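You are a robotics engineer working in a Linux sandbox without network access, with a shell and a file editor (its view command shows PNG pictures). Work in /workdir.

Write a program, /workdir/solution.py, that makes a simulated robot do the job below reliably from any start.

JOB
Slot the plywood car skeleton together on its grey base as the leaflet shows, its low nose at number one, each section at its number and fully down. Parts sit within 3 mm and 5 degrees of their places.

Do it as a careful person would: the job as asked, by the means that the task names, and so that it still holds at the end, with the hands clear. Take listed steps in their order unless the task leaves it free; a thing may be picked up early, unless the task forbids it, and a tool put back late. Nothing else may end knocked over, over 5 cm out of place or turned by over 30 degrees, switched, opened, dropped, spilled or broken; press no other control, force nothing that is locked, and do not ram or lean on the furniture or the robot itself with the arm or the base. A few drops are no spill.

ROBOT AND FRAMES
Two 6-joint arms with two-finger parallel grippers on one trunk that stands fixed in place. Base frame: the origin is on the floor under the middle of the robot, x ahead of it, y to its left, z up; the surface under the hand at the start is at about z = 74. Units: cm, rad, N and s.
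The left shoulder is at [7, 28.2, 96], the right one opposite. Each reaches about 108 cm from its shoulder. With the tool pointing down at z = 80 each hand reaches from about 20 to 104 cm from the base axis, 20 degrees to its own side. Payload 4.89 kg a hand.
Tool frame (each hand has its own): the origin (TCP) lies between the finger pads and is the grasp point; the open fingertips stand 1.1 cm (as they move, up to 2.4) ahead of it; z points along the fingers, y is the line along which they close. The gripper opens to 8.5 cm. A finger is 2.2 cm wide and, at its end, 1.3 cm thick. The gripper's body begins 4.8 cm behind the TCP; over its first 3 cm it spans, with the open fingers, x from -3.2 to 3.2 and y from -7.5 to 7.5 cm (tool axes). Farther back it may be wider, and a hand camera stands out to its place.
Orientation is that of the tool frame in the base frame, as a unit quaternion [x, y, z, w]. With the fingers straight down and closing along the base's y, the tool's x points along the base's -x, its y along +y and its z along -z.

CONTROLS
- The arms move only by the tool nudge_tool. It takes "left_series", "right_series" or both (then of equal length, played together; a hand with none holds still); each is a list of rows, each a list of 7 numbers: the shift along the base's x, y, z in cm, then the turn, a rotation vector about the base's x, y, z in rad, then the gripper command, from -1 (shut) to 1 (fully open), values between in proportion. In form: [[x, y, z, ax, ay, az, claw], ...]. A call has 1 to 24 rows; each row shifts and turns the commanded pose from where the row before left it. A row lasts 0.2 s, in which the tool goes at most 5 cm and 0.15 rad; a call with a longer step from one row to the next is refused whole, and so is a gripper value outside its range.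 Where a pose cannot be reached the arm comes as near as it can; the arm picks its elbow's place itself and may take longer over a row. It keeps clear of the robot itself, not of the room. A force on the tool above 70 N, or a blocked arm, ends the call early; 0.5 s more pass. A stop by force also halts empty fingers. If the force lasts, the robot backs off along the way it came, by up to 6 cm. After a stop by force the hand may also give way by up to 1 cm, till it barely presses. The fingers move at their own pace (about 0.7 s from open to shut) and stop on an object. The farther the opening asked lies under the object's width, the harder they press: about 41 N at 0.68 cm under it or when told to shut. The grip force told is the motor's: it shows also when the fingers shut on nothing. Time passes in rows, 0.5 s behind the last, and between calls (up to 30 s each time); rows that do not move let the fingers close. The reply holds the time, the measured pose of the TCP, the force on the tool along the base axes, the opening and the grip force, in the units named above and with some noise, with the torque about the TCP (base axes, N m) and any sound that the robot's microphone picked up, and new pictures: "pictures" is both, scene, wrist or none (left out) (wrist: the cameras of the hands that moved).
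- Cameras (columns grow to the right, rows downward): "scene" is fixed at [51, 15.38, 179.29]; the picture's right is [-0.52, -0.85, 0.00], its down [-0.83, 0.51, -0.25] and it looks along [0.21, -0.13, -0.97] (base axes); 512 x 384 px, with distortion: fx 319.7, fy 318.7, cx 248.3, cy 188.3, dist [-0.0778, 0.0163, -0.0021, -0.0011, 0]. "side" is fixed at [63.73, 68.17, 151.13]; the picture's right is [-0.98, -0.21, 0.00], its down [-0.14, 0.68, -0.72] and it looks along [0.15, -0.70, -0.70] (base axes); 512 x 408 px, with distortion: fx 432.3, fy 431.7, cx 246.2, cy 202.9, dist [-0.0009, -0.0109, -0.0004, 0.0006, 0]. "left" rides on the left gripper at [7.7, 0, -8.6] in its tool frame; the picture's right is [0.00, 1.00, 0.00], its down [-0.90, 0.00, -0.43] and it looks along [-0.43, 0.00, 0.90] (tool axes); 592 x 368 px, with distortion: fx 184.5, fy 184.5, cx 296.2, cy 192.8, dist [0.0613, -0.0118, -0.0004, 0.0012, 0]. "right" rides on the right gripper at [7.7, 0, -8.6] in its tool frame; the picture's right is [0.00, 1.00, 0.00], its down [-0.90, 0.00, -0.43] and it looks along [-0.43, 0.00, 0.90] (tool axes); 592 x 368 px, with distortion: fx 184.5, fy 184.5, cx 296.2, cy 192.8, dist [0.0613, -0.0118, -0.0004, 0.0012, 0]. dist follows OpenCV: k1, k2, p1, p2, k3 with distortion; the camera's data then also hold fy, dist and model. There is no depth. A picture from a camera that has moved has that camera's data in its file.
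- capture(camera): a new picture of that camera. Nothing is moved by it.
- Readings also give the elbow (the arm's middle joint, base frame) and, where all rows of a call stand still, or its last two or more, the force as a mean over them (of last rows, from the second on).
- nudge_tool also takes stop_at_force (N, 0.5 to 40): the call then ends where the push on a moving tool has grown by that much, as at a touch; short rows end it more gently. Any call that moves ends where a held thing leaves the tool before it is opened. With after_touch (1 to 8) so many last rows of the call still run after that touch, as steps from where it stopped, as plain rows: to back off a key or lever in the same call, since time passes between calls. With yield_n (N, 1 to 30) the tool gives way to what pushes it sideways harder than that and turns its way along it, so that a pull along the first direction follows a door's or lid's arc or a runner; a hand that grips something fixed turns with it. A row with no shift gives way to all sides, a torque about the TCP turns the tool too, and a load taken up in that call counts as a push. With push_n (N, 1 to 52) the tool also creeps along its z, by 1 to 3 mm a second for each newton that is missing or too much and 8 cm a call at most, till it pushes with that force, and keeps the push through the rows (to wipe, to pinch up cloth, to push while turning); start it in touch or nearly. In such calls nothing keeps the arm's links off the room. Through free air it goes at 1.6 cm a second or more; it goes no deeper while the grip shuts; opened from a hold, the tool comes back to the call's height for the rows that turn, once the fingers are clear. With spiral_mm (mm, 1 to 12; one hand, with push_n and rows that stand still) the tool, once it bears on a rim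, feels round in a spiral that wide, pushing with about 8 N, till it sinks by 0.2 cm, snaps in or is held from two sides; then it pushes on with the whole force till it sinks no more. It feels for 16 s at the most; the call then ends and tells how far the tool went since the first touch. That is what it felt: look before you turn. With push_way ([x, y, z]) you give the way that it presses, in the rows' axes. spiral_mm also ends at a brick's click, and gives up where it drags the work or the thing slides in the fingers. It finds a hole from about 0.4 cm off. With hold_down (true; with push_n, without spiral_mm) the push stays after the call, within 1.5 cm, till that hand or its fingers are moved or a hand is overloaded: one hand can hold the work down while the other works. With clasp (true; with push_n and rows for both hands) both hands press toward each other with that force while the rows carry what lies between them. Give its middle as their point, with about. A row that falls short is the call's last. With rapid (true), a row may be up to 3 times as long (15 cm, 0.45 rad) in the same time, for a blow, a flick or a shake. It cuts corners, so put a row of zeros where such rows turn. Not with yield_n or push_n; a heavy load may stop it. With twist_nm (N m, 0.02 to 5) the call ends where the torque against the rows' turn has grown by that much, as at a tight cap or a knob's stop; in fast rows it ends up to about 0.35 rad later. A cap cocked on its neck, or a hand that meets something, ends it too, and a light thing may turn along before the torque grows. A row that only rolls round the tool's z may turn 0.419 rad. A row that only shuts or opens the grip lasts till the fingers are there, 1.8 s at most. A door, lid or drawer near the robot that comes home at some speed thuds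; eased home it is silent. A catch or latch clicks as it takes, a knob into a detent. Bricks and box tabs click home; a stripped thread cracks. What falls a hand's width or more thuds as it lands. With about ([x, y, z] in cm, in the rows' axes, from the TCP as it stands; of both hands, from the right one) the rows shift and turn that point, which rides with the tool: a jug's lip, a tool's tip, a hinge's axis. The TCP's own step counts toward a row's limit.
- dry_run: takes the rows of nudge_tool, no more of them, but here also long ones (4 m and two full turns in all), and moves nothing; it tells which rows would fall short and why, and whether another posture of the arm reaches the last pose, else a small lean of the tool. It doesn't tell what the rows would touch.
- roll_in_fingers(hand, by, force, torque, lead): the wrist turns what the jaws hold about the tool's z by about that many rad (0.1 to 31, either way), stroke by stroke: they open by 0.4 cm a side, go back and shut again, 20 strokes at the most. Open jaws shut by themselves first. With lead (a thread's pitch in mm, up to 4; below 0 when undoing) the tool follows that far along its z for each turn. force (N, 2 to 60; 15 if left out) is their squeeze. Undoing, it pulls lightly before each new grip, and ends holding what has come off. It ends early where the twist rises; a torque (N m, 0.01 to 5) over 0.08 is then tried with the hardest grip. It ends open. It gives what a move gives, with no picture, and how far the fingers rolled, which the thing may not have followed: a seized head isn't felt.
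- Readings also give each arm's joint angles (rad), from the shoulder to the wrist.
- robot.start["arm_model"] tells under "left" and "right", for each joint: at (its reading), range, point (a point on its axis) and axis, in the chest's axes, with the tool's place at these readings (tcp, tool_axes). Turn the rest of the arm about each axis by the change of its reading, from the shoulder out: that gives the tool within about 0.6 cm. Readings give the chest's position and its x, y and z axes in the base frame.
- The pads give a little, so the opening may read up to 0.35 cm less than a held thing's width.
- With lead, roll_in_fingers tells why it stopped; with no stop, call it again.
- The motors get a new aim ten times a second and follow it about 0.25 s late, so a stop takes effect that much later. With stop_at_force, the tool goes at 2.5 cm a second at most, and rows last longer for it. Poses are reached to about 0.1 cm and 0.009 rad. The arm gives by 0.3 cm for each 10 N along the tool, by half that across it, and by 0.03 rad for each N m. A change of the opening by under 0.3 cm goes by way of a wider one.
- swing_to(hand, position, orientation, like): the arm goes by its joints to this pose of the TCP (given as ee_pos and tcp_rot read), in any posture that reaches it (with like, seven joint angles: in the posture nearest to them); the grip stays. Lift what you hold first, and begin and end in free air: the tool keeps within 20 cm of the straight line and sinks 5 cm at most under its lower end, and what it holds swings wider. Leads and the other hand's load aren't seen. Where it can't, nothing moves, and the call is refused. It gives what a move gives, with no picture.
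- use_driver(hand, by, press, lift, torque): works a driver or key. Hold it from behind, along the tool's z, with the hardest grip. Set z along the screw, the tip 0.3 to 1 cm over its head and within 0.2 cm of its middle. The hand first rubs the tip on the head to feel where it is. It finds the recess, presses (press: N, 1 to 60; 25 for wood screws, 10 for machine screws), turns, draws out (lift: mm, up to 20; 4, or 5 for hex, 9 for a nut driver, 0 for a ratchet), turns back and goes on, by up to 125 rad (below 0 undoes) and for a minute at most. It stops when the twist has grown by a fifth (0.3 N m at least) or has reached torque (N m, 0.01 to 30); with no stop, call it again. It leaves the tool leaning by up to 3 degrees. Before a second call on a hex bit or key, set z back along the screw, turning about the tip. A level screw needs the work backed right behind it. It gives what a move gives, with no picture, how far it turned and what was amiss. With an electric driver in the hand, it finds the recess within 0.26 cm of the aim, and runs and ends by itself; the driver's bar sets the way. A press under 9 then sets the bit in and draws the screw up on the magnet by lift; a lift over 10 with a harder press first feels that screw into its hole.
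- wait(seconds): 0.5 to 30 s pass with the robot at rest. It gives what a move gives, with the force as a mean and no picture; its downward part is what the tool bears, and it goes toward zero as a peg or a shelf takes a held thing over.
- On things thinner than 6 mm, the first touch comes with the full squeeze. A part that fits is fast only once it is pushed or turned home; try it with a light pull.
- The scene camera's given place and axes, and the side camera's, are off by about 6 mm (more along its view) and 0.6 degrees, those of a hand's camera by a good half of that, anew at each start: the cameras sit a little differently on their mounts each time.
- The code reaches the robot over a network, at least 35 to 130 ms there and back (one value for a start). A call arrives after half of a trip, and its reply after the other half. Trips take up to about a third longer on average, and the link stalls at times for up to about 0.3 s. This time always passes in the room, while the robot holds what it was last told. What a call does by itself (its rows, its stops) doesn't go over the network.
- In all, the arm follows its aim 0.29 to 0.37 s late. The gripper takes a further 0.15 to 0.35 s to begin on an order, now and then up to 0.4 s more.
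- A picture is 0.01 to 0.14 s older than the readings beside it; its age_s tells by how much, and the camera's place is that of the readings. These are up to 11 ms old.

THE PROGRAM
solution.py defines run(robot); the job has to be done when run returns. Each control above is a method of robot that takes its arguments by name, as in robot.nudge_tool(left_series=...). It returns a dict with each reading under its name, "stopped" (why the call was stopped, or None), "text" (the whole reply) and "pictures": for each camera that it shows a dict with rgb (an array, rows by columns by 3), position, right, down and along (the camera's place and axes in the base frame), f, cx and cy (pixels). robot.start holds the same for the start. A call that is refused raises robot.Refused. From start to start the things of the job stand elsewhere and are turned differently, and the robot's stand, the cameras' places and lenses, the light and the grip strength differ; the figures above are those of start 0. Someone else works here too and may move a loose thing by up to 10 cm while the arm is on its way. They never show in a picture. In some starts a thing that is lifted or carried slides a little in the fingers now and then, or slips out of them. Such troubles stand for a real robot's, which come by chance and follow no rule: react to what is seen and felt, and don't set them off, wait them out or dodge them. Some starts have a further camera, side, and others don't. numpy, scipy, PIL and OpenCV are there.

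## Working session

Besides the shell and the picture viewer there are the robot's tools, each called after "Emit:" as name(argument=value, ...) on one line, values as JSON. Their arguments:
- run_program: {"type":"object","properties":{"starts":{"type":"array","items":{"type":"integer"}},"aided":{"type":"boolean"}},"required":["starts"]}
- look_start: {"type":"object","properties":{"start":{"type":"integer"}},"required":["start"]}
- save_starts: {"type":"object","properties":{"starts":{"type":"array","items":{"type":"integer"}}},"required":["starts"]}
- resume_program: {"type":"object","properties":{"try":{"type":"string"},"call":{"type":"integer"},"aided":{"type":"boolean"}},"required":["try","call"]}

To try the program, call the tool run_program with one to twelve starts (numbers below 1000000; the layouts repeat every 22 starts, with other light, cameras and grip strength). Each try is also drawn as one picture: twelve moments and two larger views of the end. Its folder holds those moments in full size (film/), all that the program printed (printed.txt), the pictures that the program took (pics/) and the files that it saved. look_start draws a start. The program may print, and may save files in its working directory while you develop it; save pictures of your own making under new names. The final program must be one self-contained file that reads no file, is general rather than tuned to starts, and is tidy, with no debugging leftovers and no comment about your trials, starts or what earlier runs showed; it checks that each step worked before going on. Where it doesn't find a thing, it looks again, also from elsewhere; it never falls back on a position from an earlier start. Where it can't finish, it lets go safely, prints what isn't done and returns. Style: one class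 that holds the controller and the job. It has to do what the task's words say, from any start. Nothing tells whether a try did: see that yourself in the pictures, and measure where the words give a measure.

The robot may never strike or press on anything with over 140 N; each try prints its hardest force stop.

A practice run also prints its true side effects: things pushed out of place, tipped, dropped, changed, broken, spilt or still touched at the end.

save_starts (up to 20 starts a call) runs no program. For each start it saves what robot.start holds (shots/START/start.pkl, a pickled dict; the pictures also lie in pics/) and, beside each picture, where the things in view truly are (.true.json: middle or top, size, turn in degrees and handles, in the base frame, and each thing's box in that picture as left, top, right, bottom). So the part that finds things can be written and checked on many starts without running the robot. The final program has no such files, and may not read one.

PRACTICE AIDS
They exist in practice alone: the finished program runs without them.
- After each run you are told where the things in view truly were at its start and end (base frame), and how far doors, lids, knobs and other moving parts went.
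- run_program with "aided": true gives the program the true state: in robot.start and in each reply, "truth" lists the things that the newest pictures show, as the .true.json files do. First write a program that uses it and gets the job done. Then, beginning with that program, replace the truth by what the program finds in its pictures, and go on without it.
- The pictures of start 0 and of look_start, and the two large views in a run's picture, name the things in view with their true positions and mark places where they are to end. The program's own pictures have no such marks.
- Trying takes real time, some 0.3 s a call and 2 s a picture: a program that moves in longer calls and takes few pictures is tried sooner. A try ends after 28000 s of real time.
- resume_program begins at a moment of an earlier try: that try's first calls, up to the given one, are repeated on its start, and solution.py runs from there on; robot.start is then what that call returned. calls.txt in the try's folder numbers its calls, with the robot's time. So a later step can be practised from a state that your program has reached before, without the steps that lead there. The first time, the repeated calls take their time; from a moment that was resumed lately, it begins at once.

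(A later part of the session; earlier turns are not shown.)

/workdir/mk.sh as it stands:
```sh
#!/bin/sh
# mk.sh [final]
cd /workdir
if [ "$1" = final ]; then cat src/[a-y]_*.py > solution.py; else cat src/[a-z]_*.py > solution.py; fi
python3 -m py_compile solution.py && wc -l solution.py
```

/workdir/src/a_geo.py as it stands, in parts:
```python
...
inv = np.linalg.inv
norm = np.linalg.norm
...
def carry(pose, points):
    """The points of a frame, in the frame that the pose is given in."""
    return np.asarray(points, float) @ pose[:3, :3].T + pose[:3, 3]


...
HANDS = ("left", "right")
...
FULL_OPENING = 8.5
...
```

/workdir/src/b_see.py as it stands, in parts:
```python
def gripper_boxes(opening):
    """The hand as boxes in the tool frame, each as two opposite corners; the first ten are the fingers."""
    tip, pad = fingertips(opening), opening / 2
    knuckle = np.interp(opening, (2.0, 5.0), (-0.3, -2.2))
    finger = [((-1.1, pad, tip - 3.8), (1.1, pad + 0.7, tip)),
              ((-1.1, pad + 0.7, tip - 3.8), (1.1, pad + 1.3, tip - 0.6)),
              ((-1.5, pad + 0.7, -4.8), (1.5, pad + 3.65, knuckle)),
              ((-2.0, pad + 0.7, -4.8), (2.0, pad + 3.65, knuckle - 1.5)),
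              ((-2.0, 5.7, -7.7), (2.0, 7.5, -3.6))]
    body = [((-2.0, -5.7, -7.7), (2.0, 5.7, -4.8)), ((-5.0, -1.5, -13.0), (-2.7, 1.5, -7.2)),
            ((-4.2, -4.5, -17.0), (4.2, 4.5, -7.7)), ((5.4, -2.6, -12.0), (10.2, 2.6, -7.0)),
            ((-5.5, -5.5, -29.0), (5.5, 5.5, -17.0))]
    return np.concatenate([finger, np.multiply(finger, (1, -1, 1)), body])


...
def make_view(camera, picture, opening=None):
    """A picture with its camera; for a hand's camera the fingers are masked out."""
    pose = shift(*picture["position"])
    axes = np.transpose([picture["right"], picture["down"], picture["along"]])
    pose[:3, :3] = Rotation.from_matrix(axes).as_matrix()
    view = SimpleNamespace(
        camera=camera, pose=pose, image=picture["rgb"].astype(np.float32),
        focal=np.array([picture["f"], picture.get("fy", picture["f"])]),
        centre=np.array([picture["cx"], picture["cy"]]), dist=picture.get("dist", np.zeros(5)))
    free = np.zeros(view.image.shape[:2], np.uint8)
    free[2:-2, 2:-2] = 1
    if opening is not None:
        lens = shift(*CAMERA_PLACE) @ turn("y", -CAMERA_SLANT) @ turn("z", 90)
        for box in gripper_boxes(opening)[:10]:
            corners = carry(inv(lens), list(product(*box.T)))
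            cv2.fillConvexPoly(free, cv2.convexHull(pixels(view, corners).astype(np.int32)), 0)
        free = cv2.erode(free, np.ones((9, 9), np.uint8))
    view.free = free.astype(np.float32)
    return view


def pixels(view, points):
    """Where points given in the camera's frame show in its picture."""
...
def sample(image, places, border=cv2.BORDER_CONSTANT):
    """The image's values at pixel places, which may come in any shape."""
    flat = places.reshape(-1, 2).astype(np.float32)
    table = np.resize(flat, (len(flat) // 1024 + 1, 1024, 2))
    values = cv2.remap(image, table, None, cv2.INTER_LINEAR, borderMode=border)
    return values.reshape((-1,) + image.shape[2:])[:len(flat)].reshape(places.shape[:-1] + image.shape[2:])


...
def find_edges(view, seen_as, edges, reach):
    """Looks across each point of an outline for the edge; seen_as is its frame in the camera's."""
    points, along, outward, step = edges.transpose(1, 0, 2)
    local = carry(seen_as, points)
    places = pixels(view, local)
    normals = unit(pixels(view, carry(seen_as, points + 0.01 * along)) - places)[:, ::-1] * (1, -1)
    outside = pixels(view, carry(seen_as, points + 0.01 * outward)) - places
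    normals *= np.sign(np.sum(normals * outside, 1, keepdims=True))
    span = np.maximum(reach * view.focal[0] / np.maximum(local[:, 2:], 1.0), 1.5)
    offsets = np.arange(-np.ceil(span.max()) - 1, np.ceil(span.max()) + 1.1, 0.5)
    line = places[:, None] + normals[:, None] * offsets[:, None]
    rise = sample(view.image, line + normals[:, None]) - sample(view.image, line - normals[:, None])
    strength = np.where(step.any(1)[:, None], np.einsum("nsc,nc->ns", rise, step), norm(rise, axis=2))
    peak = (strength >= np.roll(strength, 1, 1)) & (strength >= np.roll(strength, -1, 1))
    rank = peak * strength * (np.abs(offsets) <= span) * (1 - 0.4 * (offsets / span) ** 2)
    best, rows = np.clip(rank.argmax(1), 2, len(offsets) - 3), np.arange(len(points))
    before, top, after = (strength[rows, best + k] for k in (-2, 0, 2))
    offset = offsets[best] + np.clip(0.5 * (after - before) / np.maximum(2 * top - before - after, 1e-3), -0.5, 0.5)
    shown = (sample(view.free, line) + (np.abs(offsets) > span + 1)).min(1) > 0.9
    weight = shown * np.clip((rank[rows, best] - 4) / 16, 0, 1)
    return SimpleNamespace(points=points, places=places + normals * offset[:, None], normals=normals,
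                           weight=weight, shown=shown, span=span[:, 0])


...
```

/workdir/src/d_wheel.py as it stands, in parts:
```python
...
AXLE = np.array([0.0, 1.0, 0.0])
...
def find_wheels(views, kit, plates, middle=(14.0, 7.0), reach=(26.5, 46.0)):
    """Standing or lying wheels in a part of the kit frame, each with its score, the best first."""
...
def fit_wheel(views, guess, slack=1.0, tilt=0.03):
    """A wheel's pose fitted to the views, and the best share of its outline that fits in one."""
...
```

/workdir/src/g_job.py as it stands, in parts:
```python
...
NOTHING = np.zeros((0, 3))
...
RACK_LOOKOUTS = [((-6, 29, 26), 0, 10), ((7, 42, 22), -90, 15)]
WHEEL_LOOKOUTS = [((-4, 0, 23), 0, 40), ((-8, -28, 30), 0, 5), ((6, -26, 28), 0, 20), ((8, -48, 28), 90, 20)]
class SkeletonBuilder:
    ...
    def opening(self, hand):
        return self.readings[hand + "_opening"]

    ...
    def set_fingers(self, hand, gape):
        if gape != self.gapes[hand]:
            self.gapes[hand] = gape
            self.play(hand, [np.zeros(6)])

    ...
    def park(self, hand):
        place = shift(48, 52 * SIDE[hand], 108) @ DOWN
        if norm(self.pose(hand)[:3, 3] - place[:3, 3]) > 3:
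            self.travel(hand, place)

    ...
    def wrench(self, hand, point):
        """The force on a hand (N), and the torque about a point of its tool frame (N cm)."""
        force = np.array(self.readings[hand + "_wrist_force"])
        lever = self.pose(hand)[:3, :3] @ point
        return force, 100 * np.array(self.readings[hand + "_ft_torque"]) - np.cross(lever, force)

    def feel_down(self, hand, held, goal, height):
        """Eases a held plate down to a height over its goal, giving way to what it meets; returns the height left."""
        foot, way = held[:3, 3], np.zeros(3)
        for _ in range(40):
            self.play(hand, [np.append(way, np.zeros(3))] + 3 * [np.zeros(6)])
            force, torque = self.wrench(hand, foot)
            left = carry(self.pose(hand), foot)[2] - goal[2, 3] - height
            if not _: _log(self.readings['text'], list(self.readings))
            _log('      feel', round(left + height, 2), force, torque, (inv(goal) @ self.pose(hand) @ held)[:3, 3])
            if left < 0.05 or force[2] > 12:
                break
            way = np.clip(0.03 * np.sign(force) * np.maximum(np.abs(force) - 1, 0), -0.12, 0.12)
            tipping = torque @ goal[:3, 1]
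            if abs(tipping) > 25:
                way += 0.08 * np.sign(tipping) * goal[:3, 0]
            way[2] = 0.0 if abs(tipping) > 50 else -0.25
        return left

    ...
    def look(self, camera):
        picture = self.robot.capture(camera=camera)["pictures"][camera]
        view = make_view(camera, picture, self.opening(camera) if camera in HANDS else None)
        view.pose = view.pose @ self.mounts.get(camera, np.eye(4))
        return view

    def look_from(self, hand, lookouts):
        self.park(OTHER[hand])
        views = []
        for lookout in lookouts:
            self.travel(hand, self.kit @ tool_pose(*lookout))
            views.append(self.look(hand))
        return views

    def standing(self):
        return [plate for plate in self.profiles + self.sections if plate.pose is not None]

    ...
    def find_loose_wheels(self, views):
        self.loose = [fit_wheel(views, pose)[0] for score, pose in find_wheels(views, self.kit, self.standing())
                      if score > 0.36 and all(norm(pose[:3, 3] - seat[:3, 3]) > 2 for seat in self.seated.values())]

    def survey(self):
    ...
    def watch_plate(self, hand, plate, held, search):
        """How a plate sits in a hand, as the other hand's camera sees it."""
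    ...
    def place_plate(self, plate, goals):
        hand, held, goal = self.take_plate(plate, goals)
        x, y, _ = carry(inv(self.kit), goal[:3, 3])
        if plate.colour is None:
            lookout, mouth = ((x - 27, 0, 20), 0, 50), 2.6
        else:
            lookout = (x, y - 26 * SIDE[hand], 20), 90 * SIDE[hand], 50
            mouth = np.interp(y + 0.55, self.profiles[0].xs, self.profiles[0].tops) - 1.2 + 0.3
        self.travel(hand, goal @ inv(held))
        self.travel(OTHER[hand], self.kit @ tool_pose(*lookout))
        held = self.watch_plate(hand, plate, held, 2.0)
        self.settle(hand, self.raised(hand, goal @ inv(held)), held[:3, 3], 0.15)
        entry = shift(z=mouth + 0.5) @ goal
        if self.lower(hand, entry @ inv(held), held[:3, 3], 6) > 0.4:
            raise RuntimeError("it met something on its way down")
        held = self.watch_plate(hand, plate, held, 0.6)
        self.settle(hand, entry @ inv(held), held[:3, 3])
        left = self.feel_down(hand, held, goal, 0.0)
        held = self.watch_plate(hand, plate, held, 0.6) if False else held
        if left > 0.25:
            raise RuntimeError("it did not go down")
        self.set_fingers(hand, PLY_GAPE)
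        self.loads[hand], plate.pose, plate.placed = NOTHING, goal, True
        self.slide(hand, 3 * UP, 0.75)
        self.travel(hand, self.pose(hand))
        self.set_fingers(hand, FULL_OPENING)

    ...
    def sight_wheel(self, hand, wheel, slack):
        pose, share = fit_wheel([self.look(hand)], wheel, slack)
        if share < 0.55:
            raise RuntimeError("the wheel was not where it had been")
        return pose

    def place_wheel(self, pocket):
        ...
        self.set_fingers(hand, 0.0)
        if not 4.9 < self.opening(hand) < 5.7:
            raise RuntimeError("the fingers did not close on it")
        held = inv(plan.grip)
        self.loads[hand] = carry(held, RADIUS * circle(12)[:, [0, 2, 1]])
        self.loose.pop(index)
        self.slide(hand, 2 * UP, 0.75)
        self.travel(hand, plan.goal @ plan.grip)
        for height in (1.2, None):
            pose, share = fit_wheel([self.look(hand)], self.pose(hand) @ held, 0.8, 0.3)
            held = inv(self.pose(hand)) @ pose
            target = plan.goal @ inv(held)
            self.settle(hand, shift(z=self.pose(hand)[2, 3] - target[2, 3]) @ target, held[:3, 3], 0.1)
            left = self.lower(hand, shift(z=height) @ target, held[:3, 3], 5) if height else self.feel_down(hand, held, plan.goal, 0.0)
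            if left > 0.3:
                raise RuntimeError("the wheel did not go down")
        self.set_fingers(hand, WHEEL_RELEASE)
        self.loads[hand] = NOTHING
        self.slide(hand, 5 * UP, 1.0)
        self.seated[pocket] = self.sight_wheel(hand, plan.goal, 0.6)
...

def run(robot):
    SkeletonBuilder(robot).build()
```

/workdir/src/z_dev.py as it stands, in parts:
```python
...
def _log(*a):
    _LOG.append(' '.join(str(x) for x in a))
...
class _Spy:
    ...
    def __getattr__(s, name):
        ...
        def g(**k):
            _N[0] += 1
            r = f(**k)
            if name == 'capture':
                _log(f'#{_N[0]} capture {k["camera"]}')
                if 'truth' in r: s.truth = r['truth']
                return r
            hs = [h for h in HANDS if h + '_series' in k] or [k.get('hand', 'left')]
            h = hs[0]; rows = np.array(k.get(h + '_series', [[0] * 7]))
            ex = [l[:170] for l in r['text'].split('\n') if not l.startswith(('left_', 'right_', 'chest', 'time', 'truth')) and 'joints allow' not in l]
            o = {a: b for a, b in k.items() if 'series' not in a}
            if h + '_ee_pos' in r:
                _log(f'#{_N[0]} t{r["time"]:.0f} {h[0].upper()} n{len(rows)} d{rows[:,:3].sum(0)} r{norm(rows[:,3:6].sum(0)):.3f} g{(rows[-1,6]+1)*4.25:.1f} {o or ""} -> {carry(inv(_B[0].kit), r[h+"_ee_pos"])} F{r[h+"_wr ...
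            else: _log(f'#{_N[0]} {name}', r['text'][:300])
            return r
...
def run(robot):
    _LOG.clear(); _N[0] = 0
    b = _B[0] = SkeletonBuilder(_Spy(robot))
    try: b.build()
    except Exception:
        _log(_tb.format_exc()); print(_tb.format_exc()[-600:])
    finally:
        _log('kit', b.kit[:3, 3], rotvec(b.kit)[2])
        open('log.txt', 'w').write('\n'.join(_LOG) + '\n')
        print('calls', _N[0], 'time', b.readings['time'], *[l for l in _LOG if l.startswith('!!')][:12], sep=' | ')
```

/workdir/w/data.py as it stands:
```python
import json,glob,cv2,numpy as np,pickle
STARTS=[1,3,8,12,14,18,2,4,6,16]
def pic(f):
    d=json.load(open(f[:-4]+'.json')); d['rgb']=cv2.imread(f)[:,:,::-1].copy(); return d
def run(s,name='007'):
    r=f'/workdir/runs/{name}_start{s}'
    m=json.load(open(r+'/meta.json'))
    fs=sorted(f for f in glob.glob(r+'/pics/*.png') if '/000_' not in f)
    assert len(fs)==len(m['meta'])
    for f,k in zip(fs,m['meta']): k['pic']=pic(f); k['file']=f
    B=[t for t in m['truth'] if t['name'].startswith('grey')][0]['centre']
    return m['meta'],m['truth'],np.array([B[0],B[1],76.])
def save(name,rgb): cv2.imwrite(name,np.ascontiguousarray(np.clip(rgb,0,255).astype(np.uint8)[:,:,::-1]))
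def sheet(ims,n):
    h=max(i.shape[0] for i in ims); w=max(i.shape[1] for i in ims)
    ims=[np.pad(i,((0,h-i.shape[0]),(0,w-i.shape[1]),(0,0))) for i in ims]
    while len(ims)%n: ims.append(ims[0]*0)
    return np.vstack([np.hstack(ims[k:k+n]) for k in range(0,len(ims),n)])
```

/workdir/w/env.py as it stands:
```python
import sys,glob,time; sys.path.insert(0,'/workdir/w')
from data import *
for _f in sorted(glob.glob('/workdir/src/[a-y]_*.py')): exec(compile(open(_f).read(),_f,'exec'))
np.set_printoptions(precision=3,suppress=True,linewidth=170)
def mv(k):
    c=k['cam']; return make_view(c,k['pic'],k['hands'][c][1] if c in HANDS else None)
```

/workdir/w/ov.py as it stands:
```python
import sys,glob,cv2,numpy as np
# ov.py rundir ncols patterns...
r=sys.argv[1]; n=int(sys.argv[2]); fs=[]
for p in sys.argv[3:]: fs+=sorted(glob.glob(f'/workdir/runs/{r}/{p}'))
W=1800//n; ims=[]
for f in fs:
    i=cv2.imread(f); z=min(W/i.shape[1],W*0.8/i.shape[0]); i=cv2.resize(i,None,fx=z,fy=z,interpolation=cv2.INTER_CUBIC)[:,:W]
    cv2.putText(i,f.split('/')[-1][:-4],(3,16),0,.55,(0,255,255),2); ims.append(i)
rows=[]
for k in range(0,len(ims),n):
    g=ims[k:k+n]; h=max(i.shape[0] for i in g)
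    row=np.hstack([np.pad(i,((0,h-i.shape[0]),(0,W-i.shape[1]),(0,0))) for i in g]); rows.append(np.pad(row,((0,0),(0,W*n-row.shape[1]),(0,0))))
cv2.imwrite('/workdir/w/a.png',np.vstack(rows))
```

```bash
cd /workdir && tail -90 runs/010_start0/log.txt | head -78 | cut -c1-220; tail -40 runs/010_start3/log.txt | head -16 | cut -c1-260
```

```text
#133 capture right
== find_loose_wheels
   fit_wheel  share 1.00 moved [-0.03 -0.    0.25] [-0.1   0.    0.24] at [  3.47 -36.25  -1.3 ] x[1.0, 0.0, 0.004] y[-0.004, 0.002, 1.0] (0.1s)
   fit_wheel  share 1.00 moved [ 0.16 -0.33 -0.01] [ 0.46  0.   -2.09] at [ 21.87 -26.53   1.49] x[0.531, 0.847, -0.0] y[-0.847, 0.531, 0.008] (0.1s)
   fit_wheel  share 1.00 moved [-0.21 -0.62 -0.02] [ 0.43  0.   -4.  ] at [ 19.12 -35.71   0.68] x[0.07, 0.998, -0.0] y[-0.998, 0.07, 0.008] (0.1s)
   fit_wheel  share 0.97 moved [0.14 0.13 0.02] [-0.13  0.    4.31] at [ -6.5  -23.81   1.52] x[0.652, 0.758, -0.0] y[-0.758, 0.652, -0.002] (0.1s)
   fit_wheel  share 0.31 moved [ 0.12 -0.01  0.19] [ 0.27 -0.    0.69] at [ 1.51 -4.88  2.89] x[-0.012, 1.0, 0.0] y[-1.0, -0.012, 0.005] (0.1s)
   fit_wheel  share 0.45 moved [-0.68 -0.54 -0.04] [ 0.39 -0.    8.35] at [1.04 3.32 2.66] x[-0.145, 0.989, 0.0] y[-0.989, -0.145, 0.007] (0.1s)
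   fit_wheel  share 0.40 moved [ 0.25  0.36 -0.04] [-0.46 -0.    1.07] at [ 1.14 -7.75  2.66] x[-0.019, 1.0, -0.0] y[-1.0, -0.019, -0.008] (0.1s)
   fit_wheel  share 0.60 moved [-0.77  0.54  0.03] [-0.18  0.    8.57] at [-4.04  3.23  2.73] x[-0.149, 0.989, -0.0] y[-0.989, -0.149, -0.003] (0.1s)
== place_wheel (7.4, 10.5)
#134 t289 R n22 d[-32.31 -14.61   9.48] r1.600 g8.5  -> [-24.18 -52.5   31.84] F[0.9, -0.1, 0.0] T[0.01, -0.02, 0.0] o8.53
#135 t295 L n24 d[ 15.03 -64.19 -14.68] r0.605 g8.5  -> [ -9.21 -12.76  17.19] F[-0.3, -0.2, 0.7] T[0.03, -0.03, -0.01] o8.53
#136 t297 L n5 d[  2.61 -11.16  -2.55] r0.105 g8.5  -> [ -6.54 -23.82  14.75] F[0.7, 0.2, 0.1] T[-0.03, 0.05, -0.03] o8.53
#137 capture left
   fit_wheel  share 0.97 moved [-0.08 -0.1  -0.1 ] [ 0.55 -0.    0.23] at [ -6.47 -23.94   1.43] x[0.649, 0.761, -0.0] y[-0.761, 0.649, 0.007] (0.0s)
#138 t298 L n1 d[0. 0. 0.] r0.000 g7.2  -> [ -6.58 -23.86  14.74] F[-0.2, -0.5, 0.4] T[0.02, 0.0, 0.04] o7.22
#139 t299 L n2 d[ 0.13 -0.08  0.61] r0.020 g7.2  -> [ -6.41 -23.96  15.32] F[0.7, -0.1, 0.0] T[-0.02, -0.02, 0.03] o7.22
#140 t301 L n6 d[-0.04  0.03 -2.5 ] r0.000 g7.2 {'stop_at_force': 5} -> [ -6.51 -23.89  12.9 ] F[-0.5, 0.1, -0.3] T[-0.01, -0.03, 0.03] o7.22
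#141 t303 L n6 d[ 0.06 -0.04 -2.5 ] r0.000 g7.2 {'stop_at_force': 5} -> [ -6.46 -23.89  10.43] F[-0.6, 0.1, 0.7] T[0.01, -0.02, -0.03] o7.22
#142 t305 L n6 d[ 0.01 -0.04 -2.5 ] r0.000 g7.2 {'stop_at_force': 5} -> [ -6.47 -23.95   7.9 ] F[0.5, 0.2, 0.0] T[0.02, -0.01, 0.01] o7.22
#143 t306 L n1 d[ 0.02  0.02 -0.37] r0.000 g7.2 {'stop_at_force': 5} -> [ -6.5  -23.95   7.56] F[0.8, 0.0, -0.3] T[0.0, -0.02, 0.01] o7.22
#144 capture left
   fit_wheel  share 0.94 moved [0.06 0.06 0.05] [ 0.02  0.   -0.02] at [ -6.47 -23.85   1.48] x[0.649, 0.761, -0.0] y[-0.761, 0.649, 0.008] (0.0s)
#145 t307 L n1 d[0.04 0.1  0.02] r0.000 g7.2  -> [ -6.45 -23.85   7.56] F[0.2, -0.6, 0.6] T[-0.02, 0.04, -0.01] o7.22
#146 t309 L n6 d[-0.01 -0.   -2.5 ] r0.000 g7.2 {'stop_at_force': 5} -> [ -6.32 -23.89   5.02] F[0.2, 0.9, 0.0] T[-0.01, -0.01, 0.03] o7.22
#147 t311 L n6 d[-0.14  0.04 -2.44] r0.000 g7.2 {'stop_at_force': 5} -> [ -6.61 -23.7    2.57] F[0.0, -0.3, -0.1] T[0.02, -0.02, 0.01] o7.22
#148 t313 L n1 d[0. 0. 0.] r0.000 g0.0  -> [ -6.61 -23.7    2.56] F[-0.4, 0.8, -0.6] T[-0.01, 0.0, -0.01] o5.36
#149 t314 L n3 d[0. 0. 2.] r0.000 g0.0  -> [ -6.59 -23.82   4.53] F[0.3, 0.1, -0.3] T[-0.06, -0.01, 0.02] o5.36
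#150 t319 L n21 d[13.97 34.33 13.07] r0.705 g0.0  -> [ 7.42 10.62 17.62] F[0.3, 0.8, 0.5] T[-0.01, 0.02, -0.01] o5.36
#151 capture left
   fit_wheel  share 1.00 moved [-0.   -0.2   0.08] [-0.13 -0.    0.21] at [ 7.62 10.62 16.59] x[-0.001, 1.0, 0.004] y[-1.0, -0.001, -0.0] (0.0s)
#152 t320 L n1 d[-0.22 -0.12 -0.  ] r0.000 g0.0  -> [ 7.22 10.48 17.67] F[-0.3, 0.7, -0.2] T[0.03, -0.01, -0.01] o5.36
#153 t322 L n6 d[-0.01  0.03 -2.5 ] r0.000 g0.0 {'stop_at_force': 5} -> [ 7.24 10.36 15.09] F[0.5, -0.6, -0.3] T[0.0, 0.01, 0.01] o5.36
#154 t324 L n6 d[-0.03  0.15 -2.5 ] r0.000 g0.0 {'stop_at_force': 5} -> [ 7.2  10.4  12.57] F[-0.5, -0.3, -0.7] T[0.0, 0.01, -0.01] o5.36
#155 t326 L n6 d[ 0.01  0.11 -2.5 ] r0.000 g0.0 {'stop_at_force': 5} -> [ 7.15 10.64 10.14] F[0.3, 0.1, -1.2] T[-0.01, 0.01, 0.0] o5.36
#156 t328 L n6 d[ 0.06 -0.13 -2.5 ] r0.000 g0.0 {'stop_at_force': 5} -> [ 7.25 10.57  7.56] F[1.1, -0.1, -0.6] T[0.01, -0.01, 0.02] o5.36
#157 t330 L n6 d[-0.04 -0.06 -2.5 ] r0.000 g0.0 {'stop_at_force': 5} -> [ 7.13 10.43  5.09] F[0.4, -0.4, 0.1] T[0.01, -0.03, 0.01] o5.36
#158 t331 L n1 d[ 0.08  0.08 -0.16] r0.000 g0.0 {'stop_at_force': 5} -> [ 7.22 10.54  4.89] F[-0.2, -1.4, -0.3] T[-0.01, -0.02, 0.03] o5.36
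#159 capture left
   fit_wheel  share 0.51 moved [ 0.07 -0.57 -0.22] [-7.91 -0.    1.18] at [ 7.98 10.6   3.64] x[-0.022, 1.0, -0.005] y[-0.991, -0.022, -0.134] (0.0s)
#160 t333 L n5 d[-0.41 -0.09  0.  ] r0.136 g0.0  -> [ 6.86 10.47  4.91] F[-0.4, 0.2, -0.5] T[0.02, -0.02, -0.03] o5.36
#161 t334 L n4 d[0. 0. 0.] r0.000 g0.0  -> [ 6.86 10.47  4.89] F[-0.8, -0.7, -0.3] T[0.02, 0.02, 0.0] o5.36
time: 334.4
left_ee_pos: [78.88, 10.97, 80.86]
left_tcp_rot: [0.009, 0.998, 0.0, -0.068]
left_wrist_force: [-0.8, -0.7, -0.3]
left_mean force: [-0.09, 0.12, 0.01]
left_ft_torque: [0.02, 0.02, 0.0]
left_opening: 5.36
left_grip_force: 41.2
left_joint angles: [0.223, 0.958, 0.0, 0.986, 1.81, 1.541, 0.204]
left_elbow: [39.47, 33.71, 120.4]
right_ee_pos: [47.89, -52.0, 107.83]
right_tcp_rot: [-0.002, 1.0, 0.0, 0.002]
right_wrist_force: [-0.3, -0.1, -0.7]
right_mean force: [0.15, 0.14, 0.0]
right_ft_torque: [-0.01, 0.01, -0.02]
right_opening: 8.53
right_grip_force: 0.0
right_joint angles: [-0.552, -0.187, 0.0, 1.906, 1.721, 1.569, -0.555]
right_elbow: [-0.54, -36.89, 137.97]
left joints allow a turn about the tool's z of: [3.142, -2.793]
chest position: [-0.0, -0.0, 95.99]
chest axes: [[1.0, 0.0, 0.0], [0.0, 1.0, 0.0], [0.0, 0.0, 1.0]] ['stopped', 'text', 'time', 'left_ee_pos', 'left_tcp_rot', 'left_wrist_force', 'left_mean force', 'left_ft_torque', 'left_opening', 'left_grip_force', 'left
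      feel 0.85 [-0.8 -0.7 -0.3] [2.95 0.75 0.37] [ 0.03 -0.05  0.85]
#162 t336 L n4 d[ 0.    0.   -0.25] r0.000 g0.0  -> [ 6.86 10.47  4.67] F[-0.4, -0.8, 0.0] T[-0.01, -0.07, -0.01] o5.36
      feel 0.63 [-0.4 -0.8  0. ] [ 0.07 -7.54 -0.55] [ 0.03 -0.05  0.63]
#163 t338 L n4 d[ 0.    0.   -0.25] r0.000 g0.0  -> [ 6.88 10.41  4.61] F[0.1, 1.6, 4.3] T[0.05, 0.04, 0.0] o5.36
      feel 0.57 [0.1 1.6 4.3] [ 2.59  6.69 -0.95] [-0.03 -0.08  0.57]
#164 t339 L n4 d[ 0.    0.02 -0.25] r0.000 g0.0  -> [ 6.88 10.42  4.61] F[-0.5, 0.5, 6.9] T[-0.05, -0.02, 0.02] o5.36
      feel 0.57 [-0.5  0.5  6.9] [-6.08  1.44  1.67] [-0.02 -0.08  0.57]
#165 t341 L n4 d[ 0.    0.   -0.25] r0.000 g0.0  -> [ 6.91 10.43  4.59] F[0.3, -0.1, 12.3] T[-0.01, 0.0, -0.02] o5.36
      feel 0.55 [ 0.3 -0.1 12.3] [-1.59  7.76 -1.92] [-0.02 -0.11  0.55]
!! place_wheel RuntimeError('the wheel did not go down')
Traceback (most recent call last):
  File "solution.py", line 1163, in run
    try: b.build()
== place_plate the near side profile
== take_plate the near side profile
#80 t186 L n24 d[-12.3   61.75  11.58] r0.873 g8.5  -> [-23.92  61.57  32.04] F[-0.6, -0.6, 0.1] T[0.02, -0.01, 0.01] o8.51
#81 t189 R n8 d[16.57 -1.36 -0.82] r0.528 g8.5  -> [20.41 -3.46 15.48] F[-0.5, -0.7, 0.6] T[0.0, 0.02, -0.04] o8.52
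#82 capture right
   fit_standing the near side profile share 0.84 moved [ 0.03 -0.04  0.  ] [ 0.    0.   -0.44] at [20.61  0.03 -1.2 ] x[0.003, 1.0, 0.0] y[-1.0, 0.003, 0.0] (0.0s)
#83 t191 R n1 d[0. 0. 0.] r0.000 g1.1  -> [20.41 -3.47 15.53] F[0.1, 0.2, 0.7] T[0.01, 0.0, 0.01] o1.1
#84 t192 R n1 d[0.18 0.2  0.91] r0.000 g1.1  -> [20.76 -3.28 16.41] F[0.3, -0.5, 0.5] T[0.0, 0.02, -0.01] o1.1
#85 t193 R n1 d[-0.17  0.01  0.03] r0.000 g1.1  -> [20.6  -3.23 16.47] F[0.3, -0.9, 0.2] T[0.02, 0.03, -0.02] o1.1
#86 t195 R n6 d[-0.01 -0.04 -2.5 ] r0.000 g1.1 {'stop_at_force': 5} -> [20.6  -3.22 13.92] F[-0.7, 0.6, 0.5] T[-0.01, -0.01, 0.0] o1.1
#87 t197 R n6 d[-0.01 -0.05 -2.5 ] r0.000 g1.1 {'stop_at_force': 5} -> [20.45 -3.24 11.31] F[0.5, 0.3, -0.6] T[0.04, -0.01, -0.02] o1.1
#88 t198 R n3 d[ 0.14 -0.03 -0.97] r0.000 g1.1 {'stop_at_force': 5} -> [20.67 -3.36 10.42] F[-0.1, 0.8, -0.8] T[-0.04, -0.01, 0.02] o1.1
#89 t200 R n1 d[0. 0. 0.] r0.000 g0.0  -> [20.65 -3.36 10.41] F[-0.8, 0.3, -0.1] T[0.01, 0.05, 0.01] o0.42
#90 t202 R n5 d[0. 0. 3.] r0.000 g0.0  -> [20.81 -3.21 13.35] F[0.8, -0.1, -1.5] T[0.0, 0.01, 0.02] o0.42
#91 t205 R n16 d[-22.81  -0.19  12.05] r0.007 g0.0  -> [ 1.47 -3.44 25.38] F[1.2, -0.3, -1.1] T[0.05, 0.12, 0.06] o0.0 heard: thud stopped in row 16 (right hand): the held thing left the tool; the commanded pose is now the measured one
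!! place_plate RuntimeError('stopped in row 16 (right hand): the held thing left the tool; the commanded pose is now the measured one')
```

View /workdir/runs/010_start3/film.png

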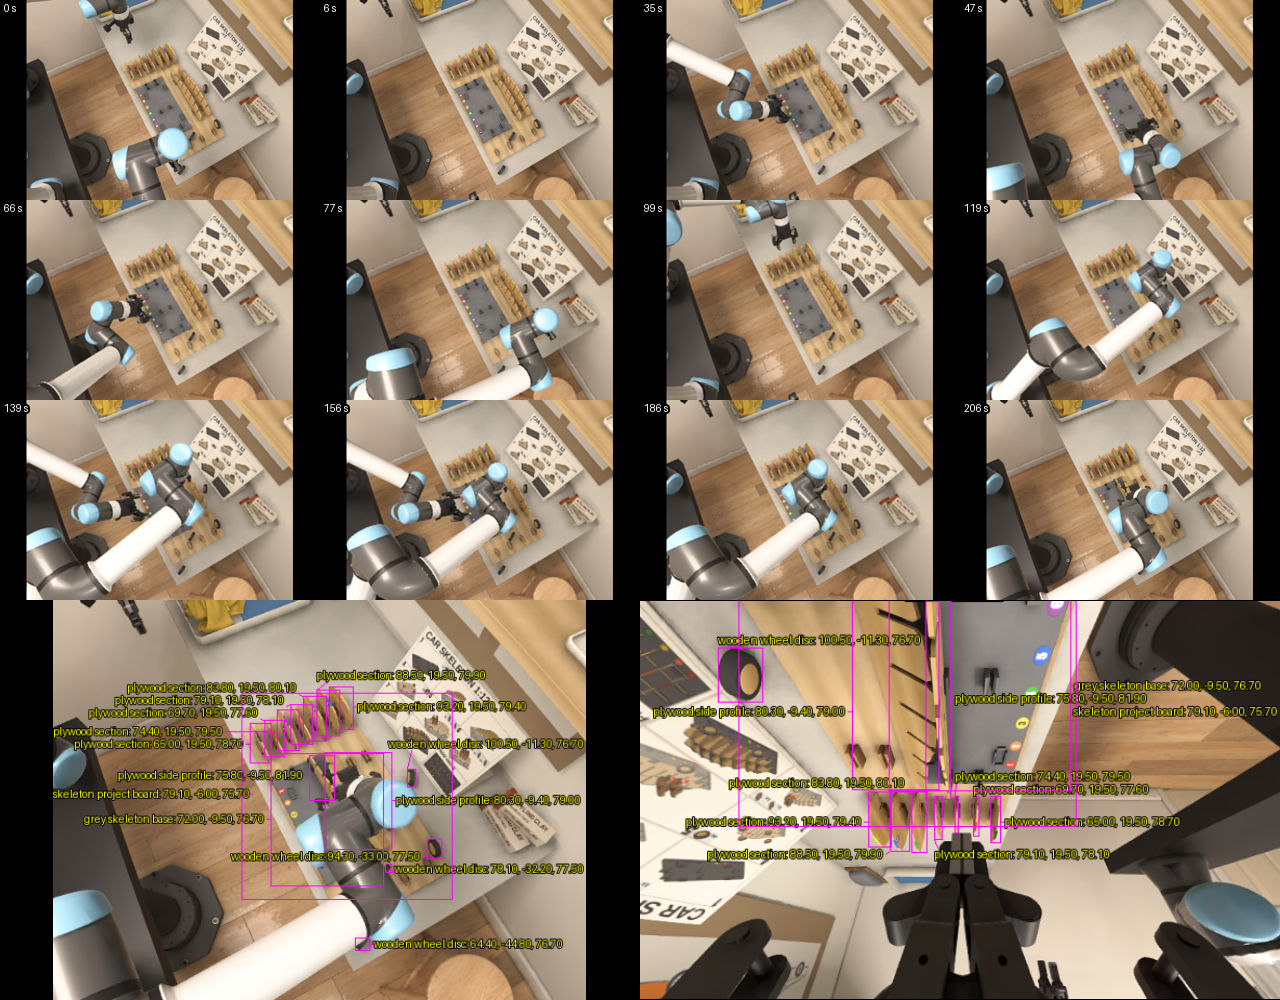

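```bash
cd /workdir
python3 w/ov.py 010_start0 3 'ov_15*' 'ov_14*'
```

```text
(no output)
```

View /workdir/w/a.png

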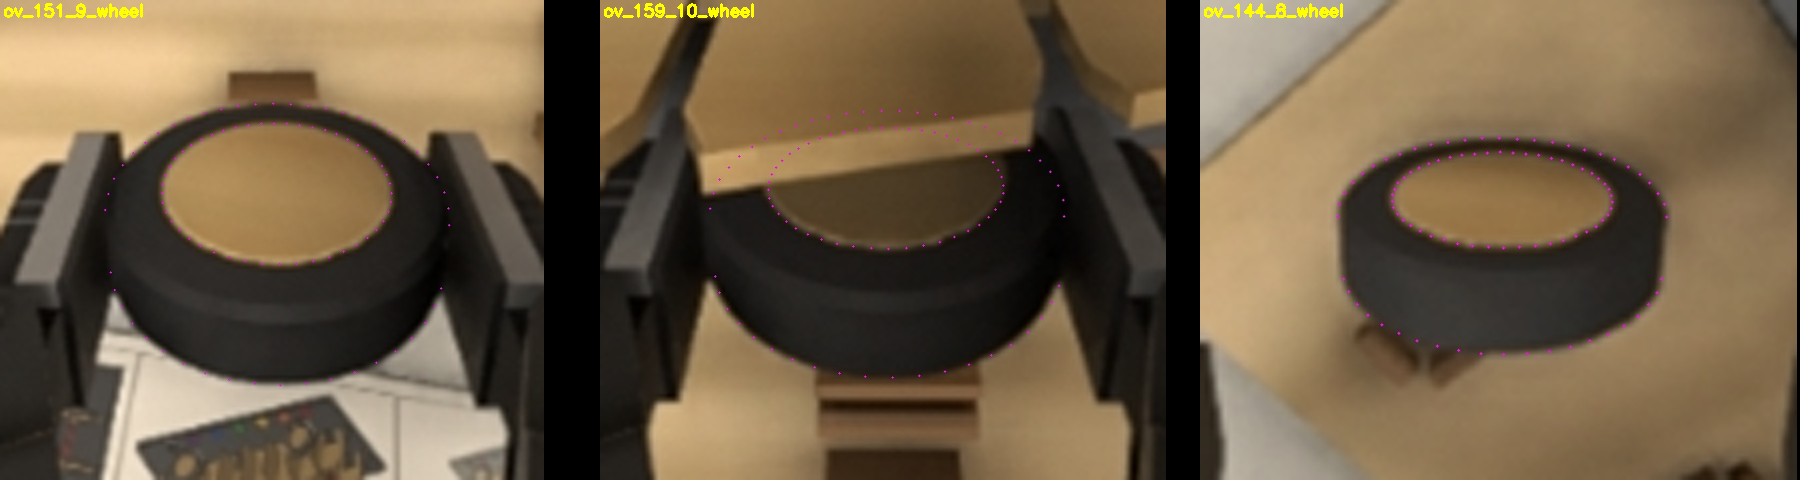

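```bash
cd /workdir && python3 - <<'EOF'
p='src/g_job.py'; s=open(p).read()
s=s.replace('''            if not _: _log(self.readings['text'], list(self.readings))
''','')
s=s.replace('force = np.array(self.readings[hand + "_wrist_force"])','force = np.array(self.readings[hand + "_mean force"])')
s=s.replace("        held = self.watch_plate(hand, plate, held, 0.6) if False else held\n","")
s=s.replace("way = np.clip(0.03 * np.sign(force) * np.maximum(np.abs(force) - 1, 0), -0.12, 0.12)","way = np.clip(0.04 * np.sign(force) * np.maximum(np.abs(force) - 0.4, 0), -0.12, 0.12)")
s=s.replace('''        self.loose = [fit_wheel(views, pose)[0] for score, pose in find_wheels(views, self.kit, self.standing())
                      if score > 0.36 and all(norm(pose[:3, 3] - seat[:3, 3]) > 2 for seat in self.seated.values())]
''','''        fits = [fit_wheel([past(view, self.standing(), pose) for view in views], pose)
                for score, pose in find_wheels(views, self.kit, self.standing()) if score > 0.3]
        self.loose = [pose for pose, share in fits
                      if share > 0.75 and all(norm(pose[:3, 3] - seat[:3, 3]) > 2 for seat in self.seated.values())]
''')
s=s.replace("pose, share = fit_wheel([self.look(hand)], wheel, slack)","pose, share = fit_wheel([past(self.look(hand), self.standing(), wheel)], wheel, slack)")
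s=s.replace('''            pose, share = fit_wheel([self.look(hand)], self.pose(hand) @ held, 0.8, 0.3)
            held = inv(self.pose(hand)) @ pose
''','''            wheel = self.pose(hand) @ held
            wheel, share = fit_wheel([past(self.look(hand), self.standing(), wheel)], wheel, 0.8, 0.15)
            if share > 0.7:
                held = inv(self.pose(hand)) @ wheel
''')
s=s.replace("for height in (1.2, None):","for height in (1.3, None):")
open(p,'w').write(s)
p='src/e_plate.py'; s=open(p).read()
s+='''

def past(view, plates, pose):
    """The view without the parts that plates in front of a pose cover."""
    covered = np.zeros(view.free.shape, np.uint8)
    for plate in plates:
        if np.prod(carry(inv(plate.pose), [view.pose[:3, 3], pose[:3, 3]])[:, 1]) < 0:
            rim = np.concatenate([plate.points + side * 0.3 * AXLE for side in (1, -1)]) + 0.2 * np.tile(plate.outward, (2, 1))
            outline = pixels(view, carry(inv(view.pose) @ plate.pose, rim))
            cv2.fillConvexPoly(covered, cv2.convexHull(outline.astype(np.int32)), 1)
    return SimpleNamespace(**{**vars(view), "free": view.free * (1 - covered)})
'''
open(p,'w').write(s)
p='src/b_see.py'; s=open(p).read()
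s=s.replace('''    weight = shown * np.clip((rank[rows, best] - 4) / 16, 0, 1)
''','''    light = np.clip(sample(view.image, places).mean(1) / 100, 0.4, 1.0)
    weight = shown * np.clip((rank[rows, best] / light - 4) / 16, 0, 1)
''')
s=s.replace('''    body = [((-2.0, -5.7, -7.7), (2.0, 5.7, -4.8)), ((-5.0, -1.5, -13.0), (-2.7, 1.5, -7.2)),''','''    body = [((-2.0, -5.7, -7.7), (2.0, 5.7, -4.8)), ((-5.0, -1.5, -13.0), (-2.7, 1.5, -7.2)),''')
s=s.replace("for box in gripper_boxes(opening)[:10]:","for box in gripper_boxes(opening)[:11]:")
open(p,'w').write(s)
p='src/z_dev.py'; s=open(p).read()
s=s.replace('''F{r[h+"_wrist_force"]} T''','''F{r.get(h+"_mean force",r[h+"_wrist_force"])} T''')
s=s.replace("_log(_tb.format_exc()); print(_tb.format_exc()[-600:])","_log(_tb.format_exc()); print(_tb.format_exc()[-200:]); _after(b)")
s=s.replace("def run(robot):","""def _after(b):
    try:
        for h in HANDS:
            if b.opening(h) < 0.1: b.loads[h] = NOTHING; b.set_fingers(h, FULL_OPENING); b.park(h)
        if all(b.opening(h) > 8 for h in HANDS):
            for h in HANDS: b.park(h)
            b.look('scene'); b.look_from('right', WHEEL_LOOKOUTS); b.look_from('left', RACK_LOOKOUTS)
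    except Exception: _log(_tb.format_exc())
def run(robot):""")
open(p,'w').write(s)
EOF
./mk.sh; cd w; python3 - <<'EOF'
from env import *
M,T,B=run(3)
ims=[]
for k in M[4:6]:
    v=mv(k); ims.append(v.image*(0.5+0.5*v.free[...,None])+60*(1-v.free[...,None])*[1,0,0])
import glob
for f,o in ((sorted(glob.glob('../runs/010_start0/pics/*_left.png'))[-1],5.4),):
    v=make_view('left',pic(f),o); ims.append(v.image*(0.5+0.5*v.free[...,None])+60*(1-v.free[...,None])*[1,0,0])
save('a.png',sheet(ims,3))
EOF
```

```text
1191 solution.pyTraceback (most recent call last):
  File "<stdin>", line 2, in <module>
  File "/workdir/src/g_job.py", line 333, in run
    SkeletonBuilder(robot).build()
    ~~~~~~~~~~~~~~~^^^^^^^
  File "/workdir/src/g_job.py", line 25, in __init__
    self.robot, self.readings = robot, robot.start
                                       ^^^^^^^^^^^
AttributeError: 'int' object has no attribute 'start'
```

View /workdir/w/a.png

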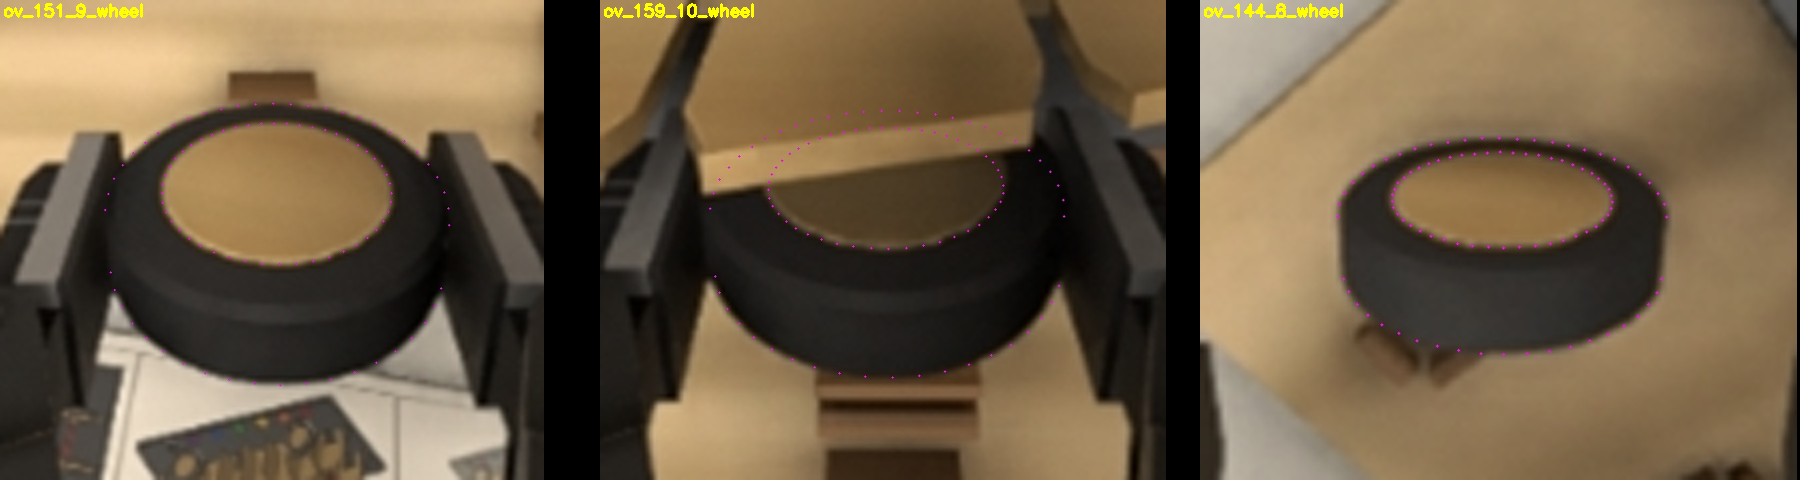

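```bash
cd /workdir/w && echo "from data import run" >> env.py && python3 - <<'EOF'
from env import *
M,T,B=run(3)
ims=[]
for k in M[4:6]:
    v=mv(k); ims.append(v.image*(0.5+0.5*v.free[...,None])+60*(1-v.free[...,None])*[1,0,0])
import glob
for f,o in ((sorted(glob.glob('../runs/010_start0/pics/*_left.png'))[-1],5.4),):
    v=make_view('left',pic(f),o); ims.append(v.image*(0.5+0.5*v.free[...,None])+60*(1-v.free[...,None])*[1,0,0])
save('a.png',sheet(ims,3))
EOF
```

```text
(no output)
```

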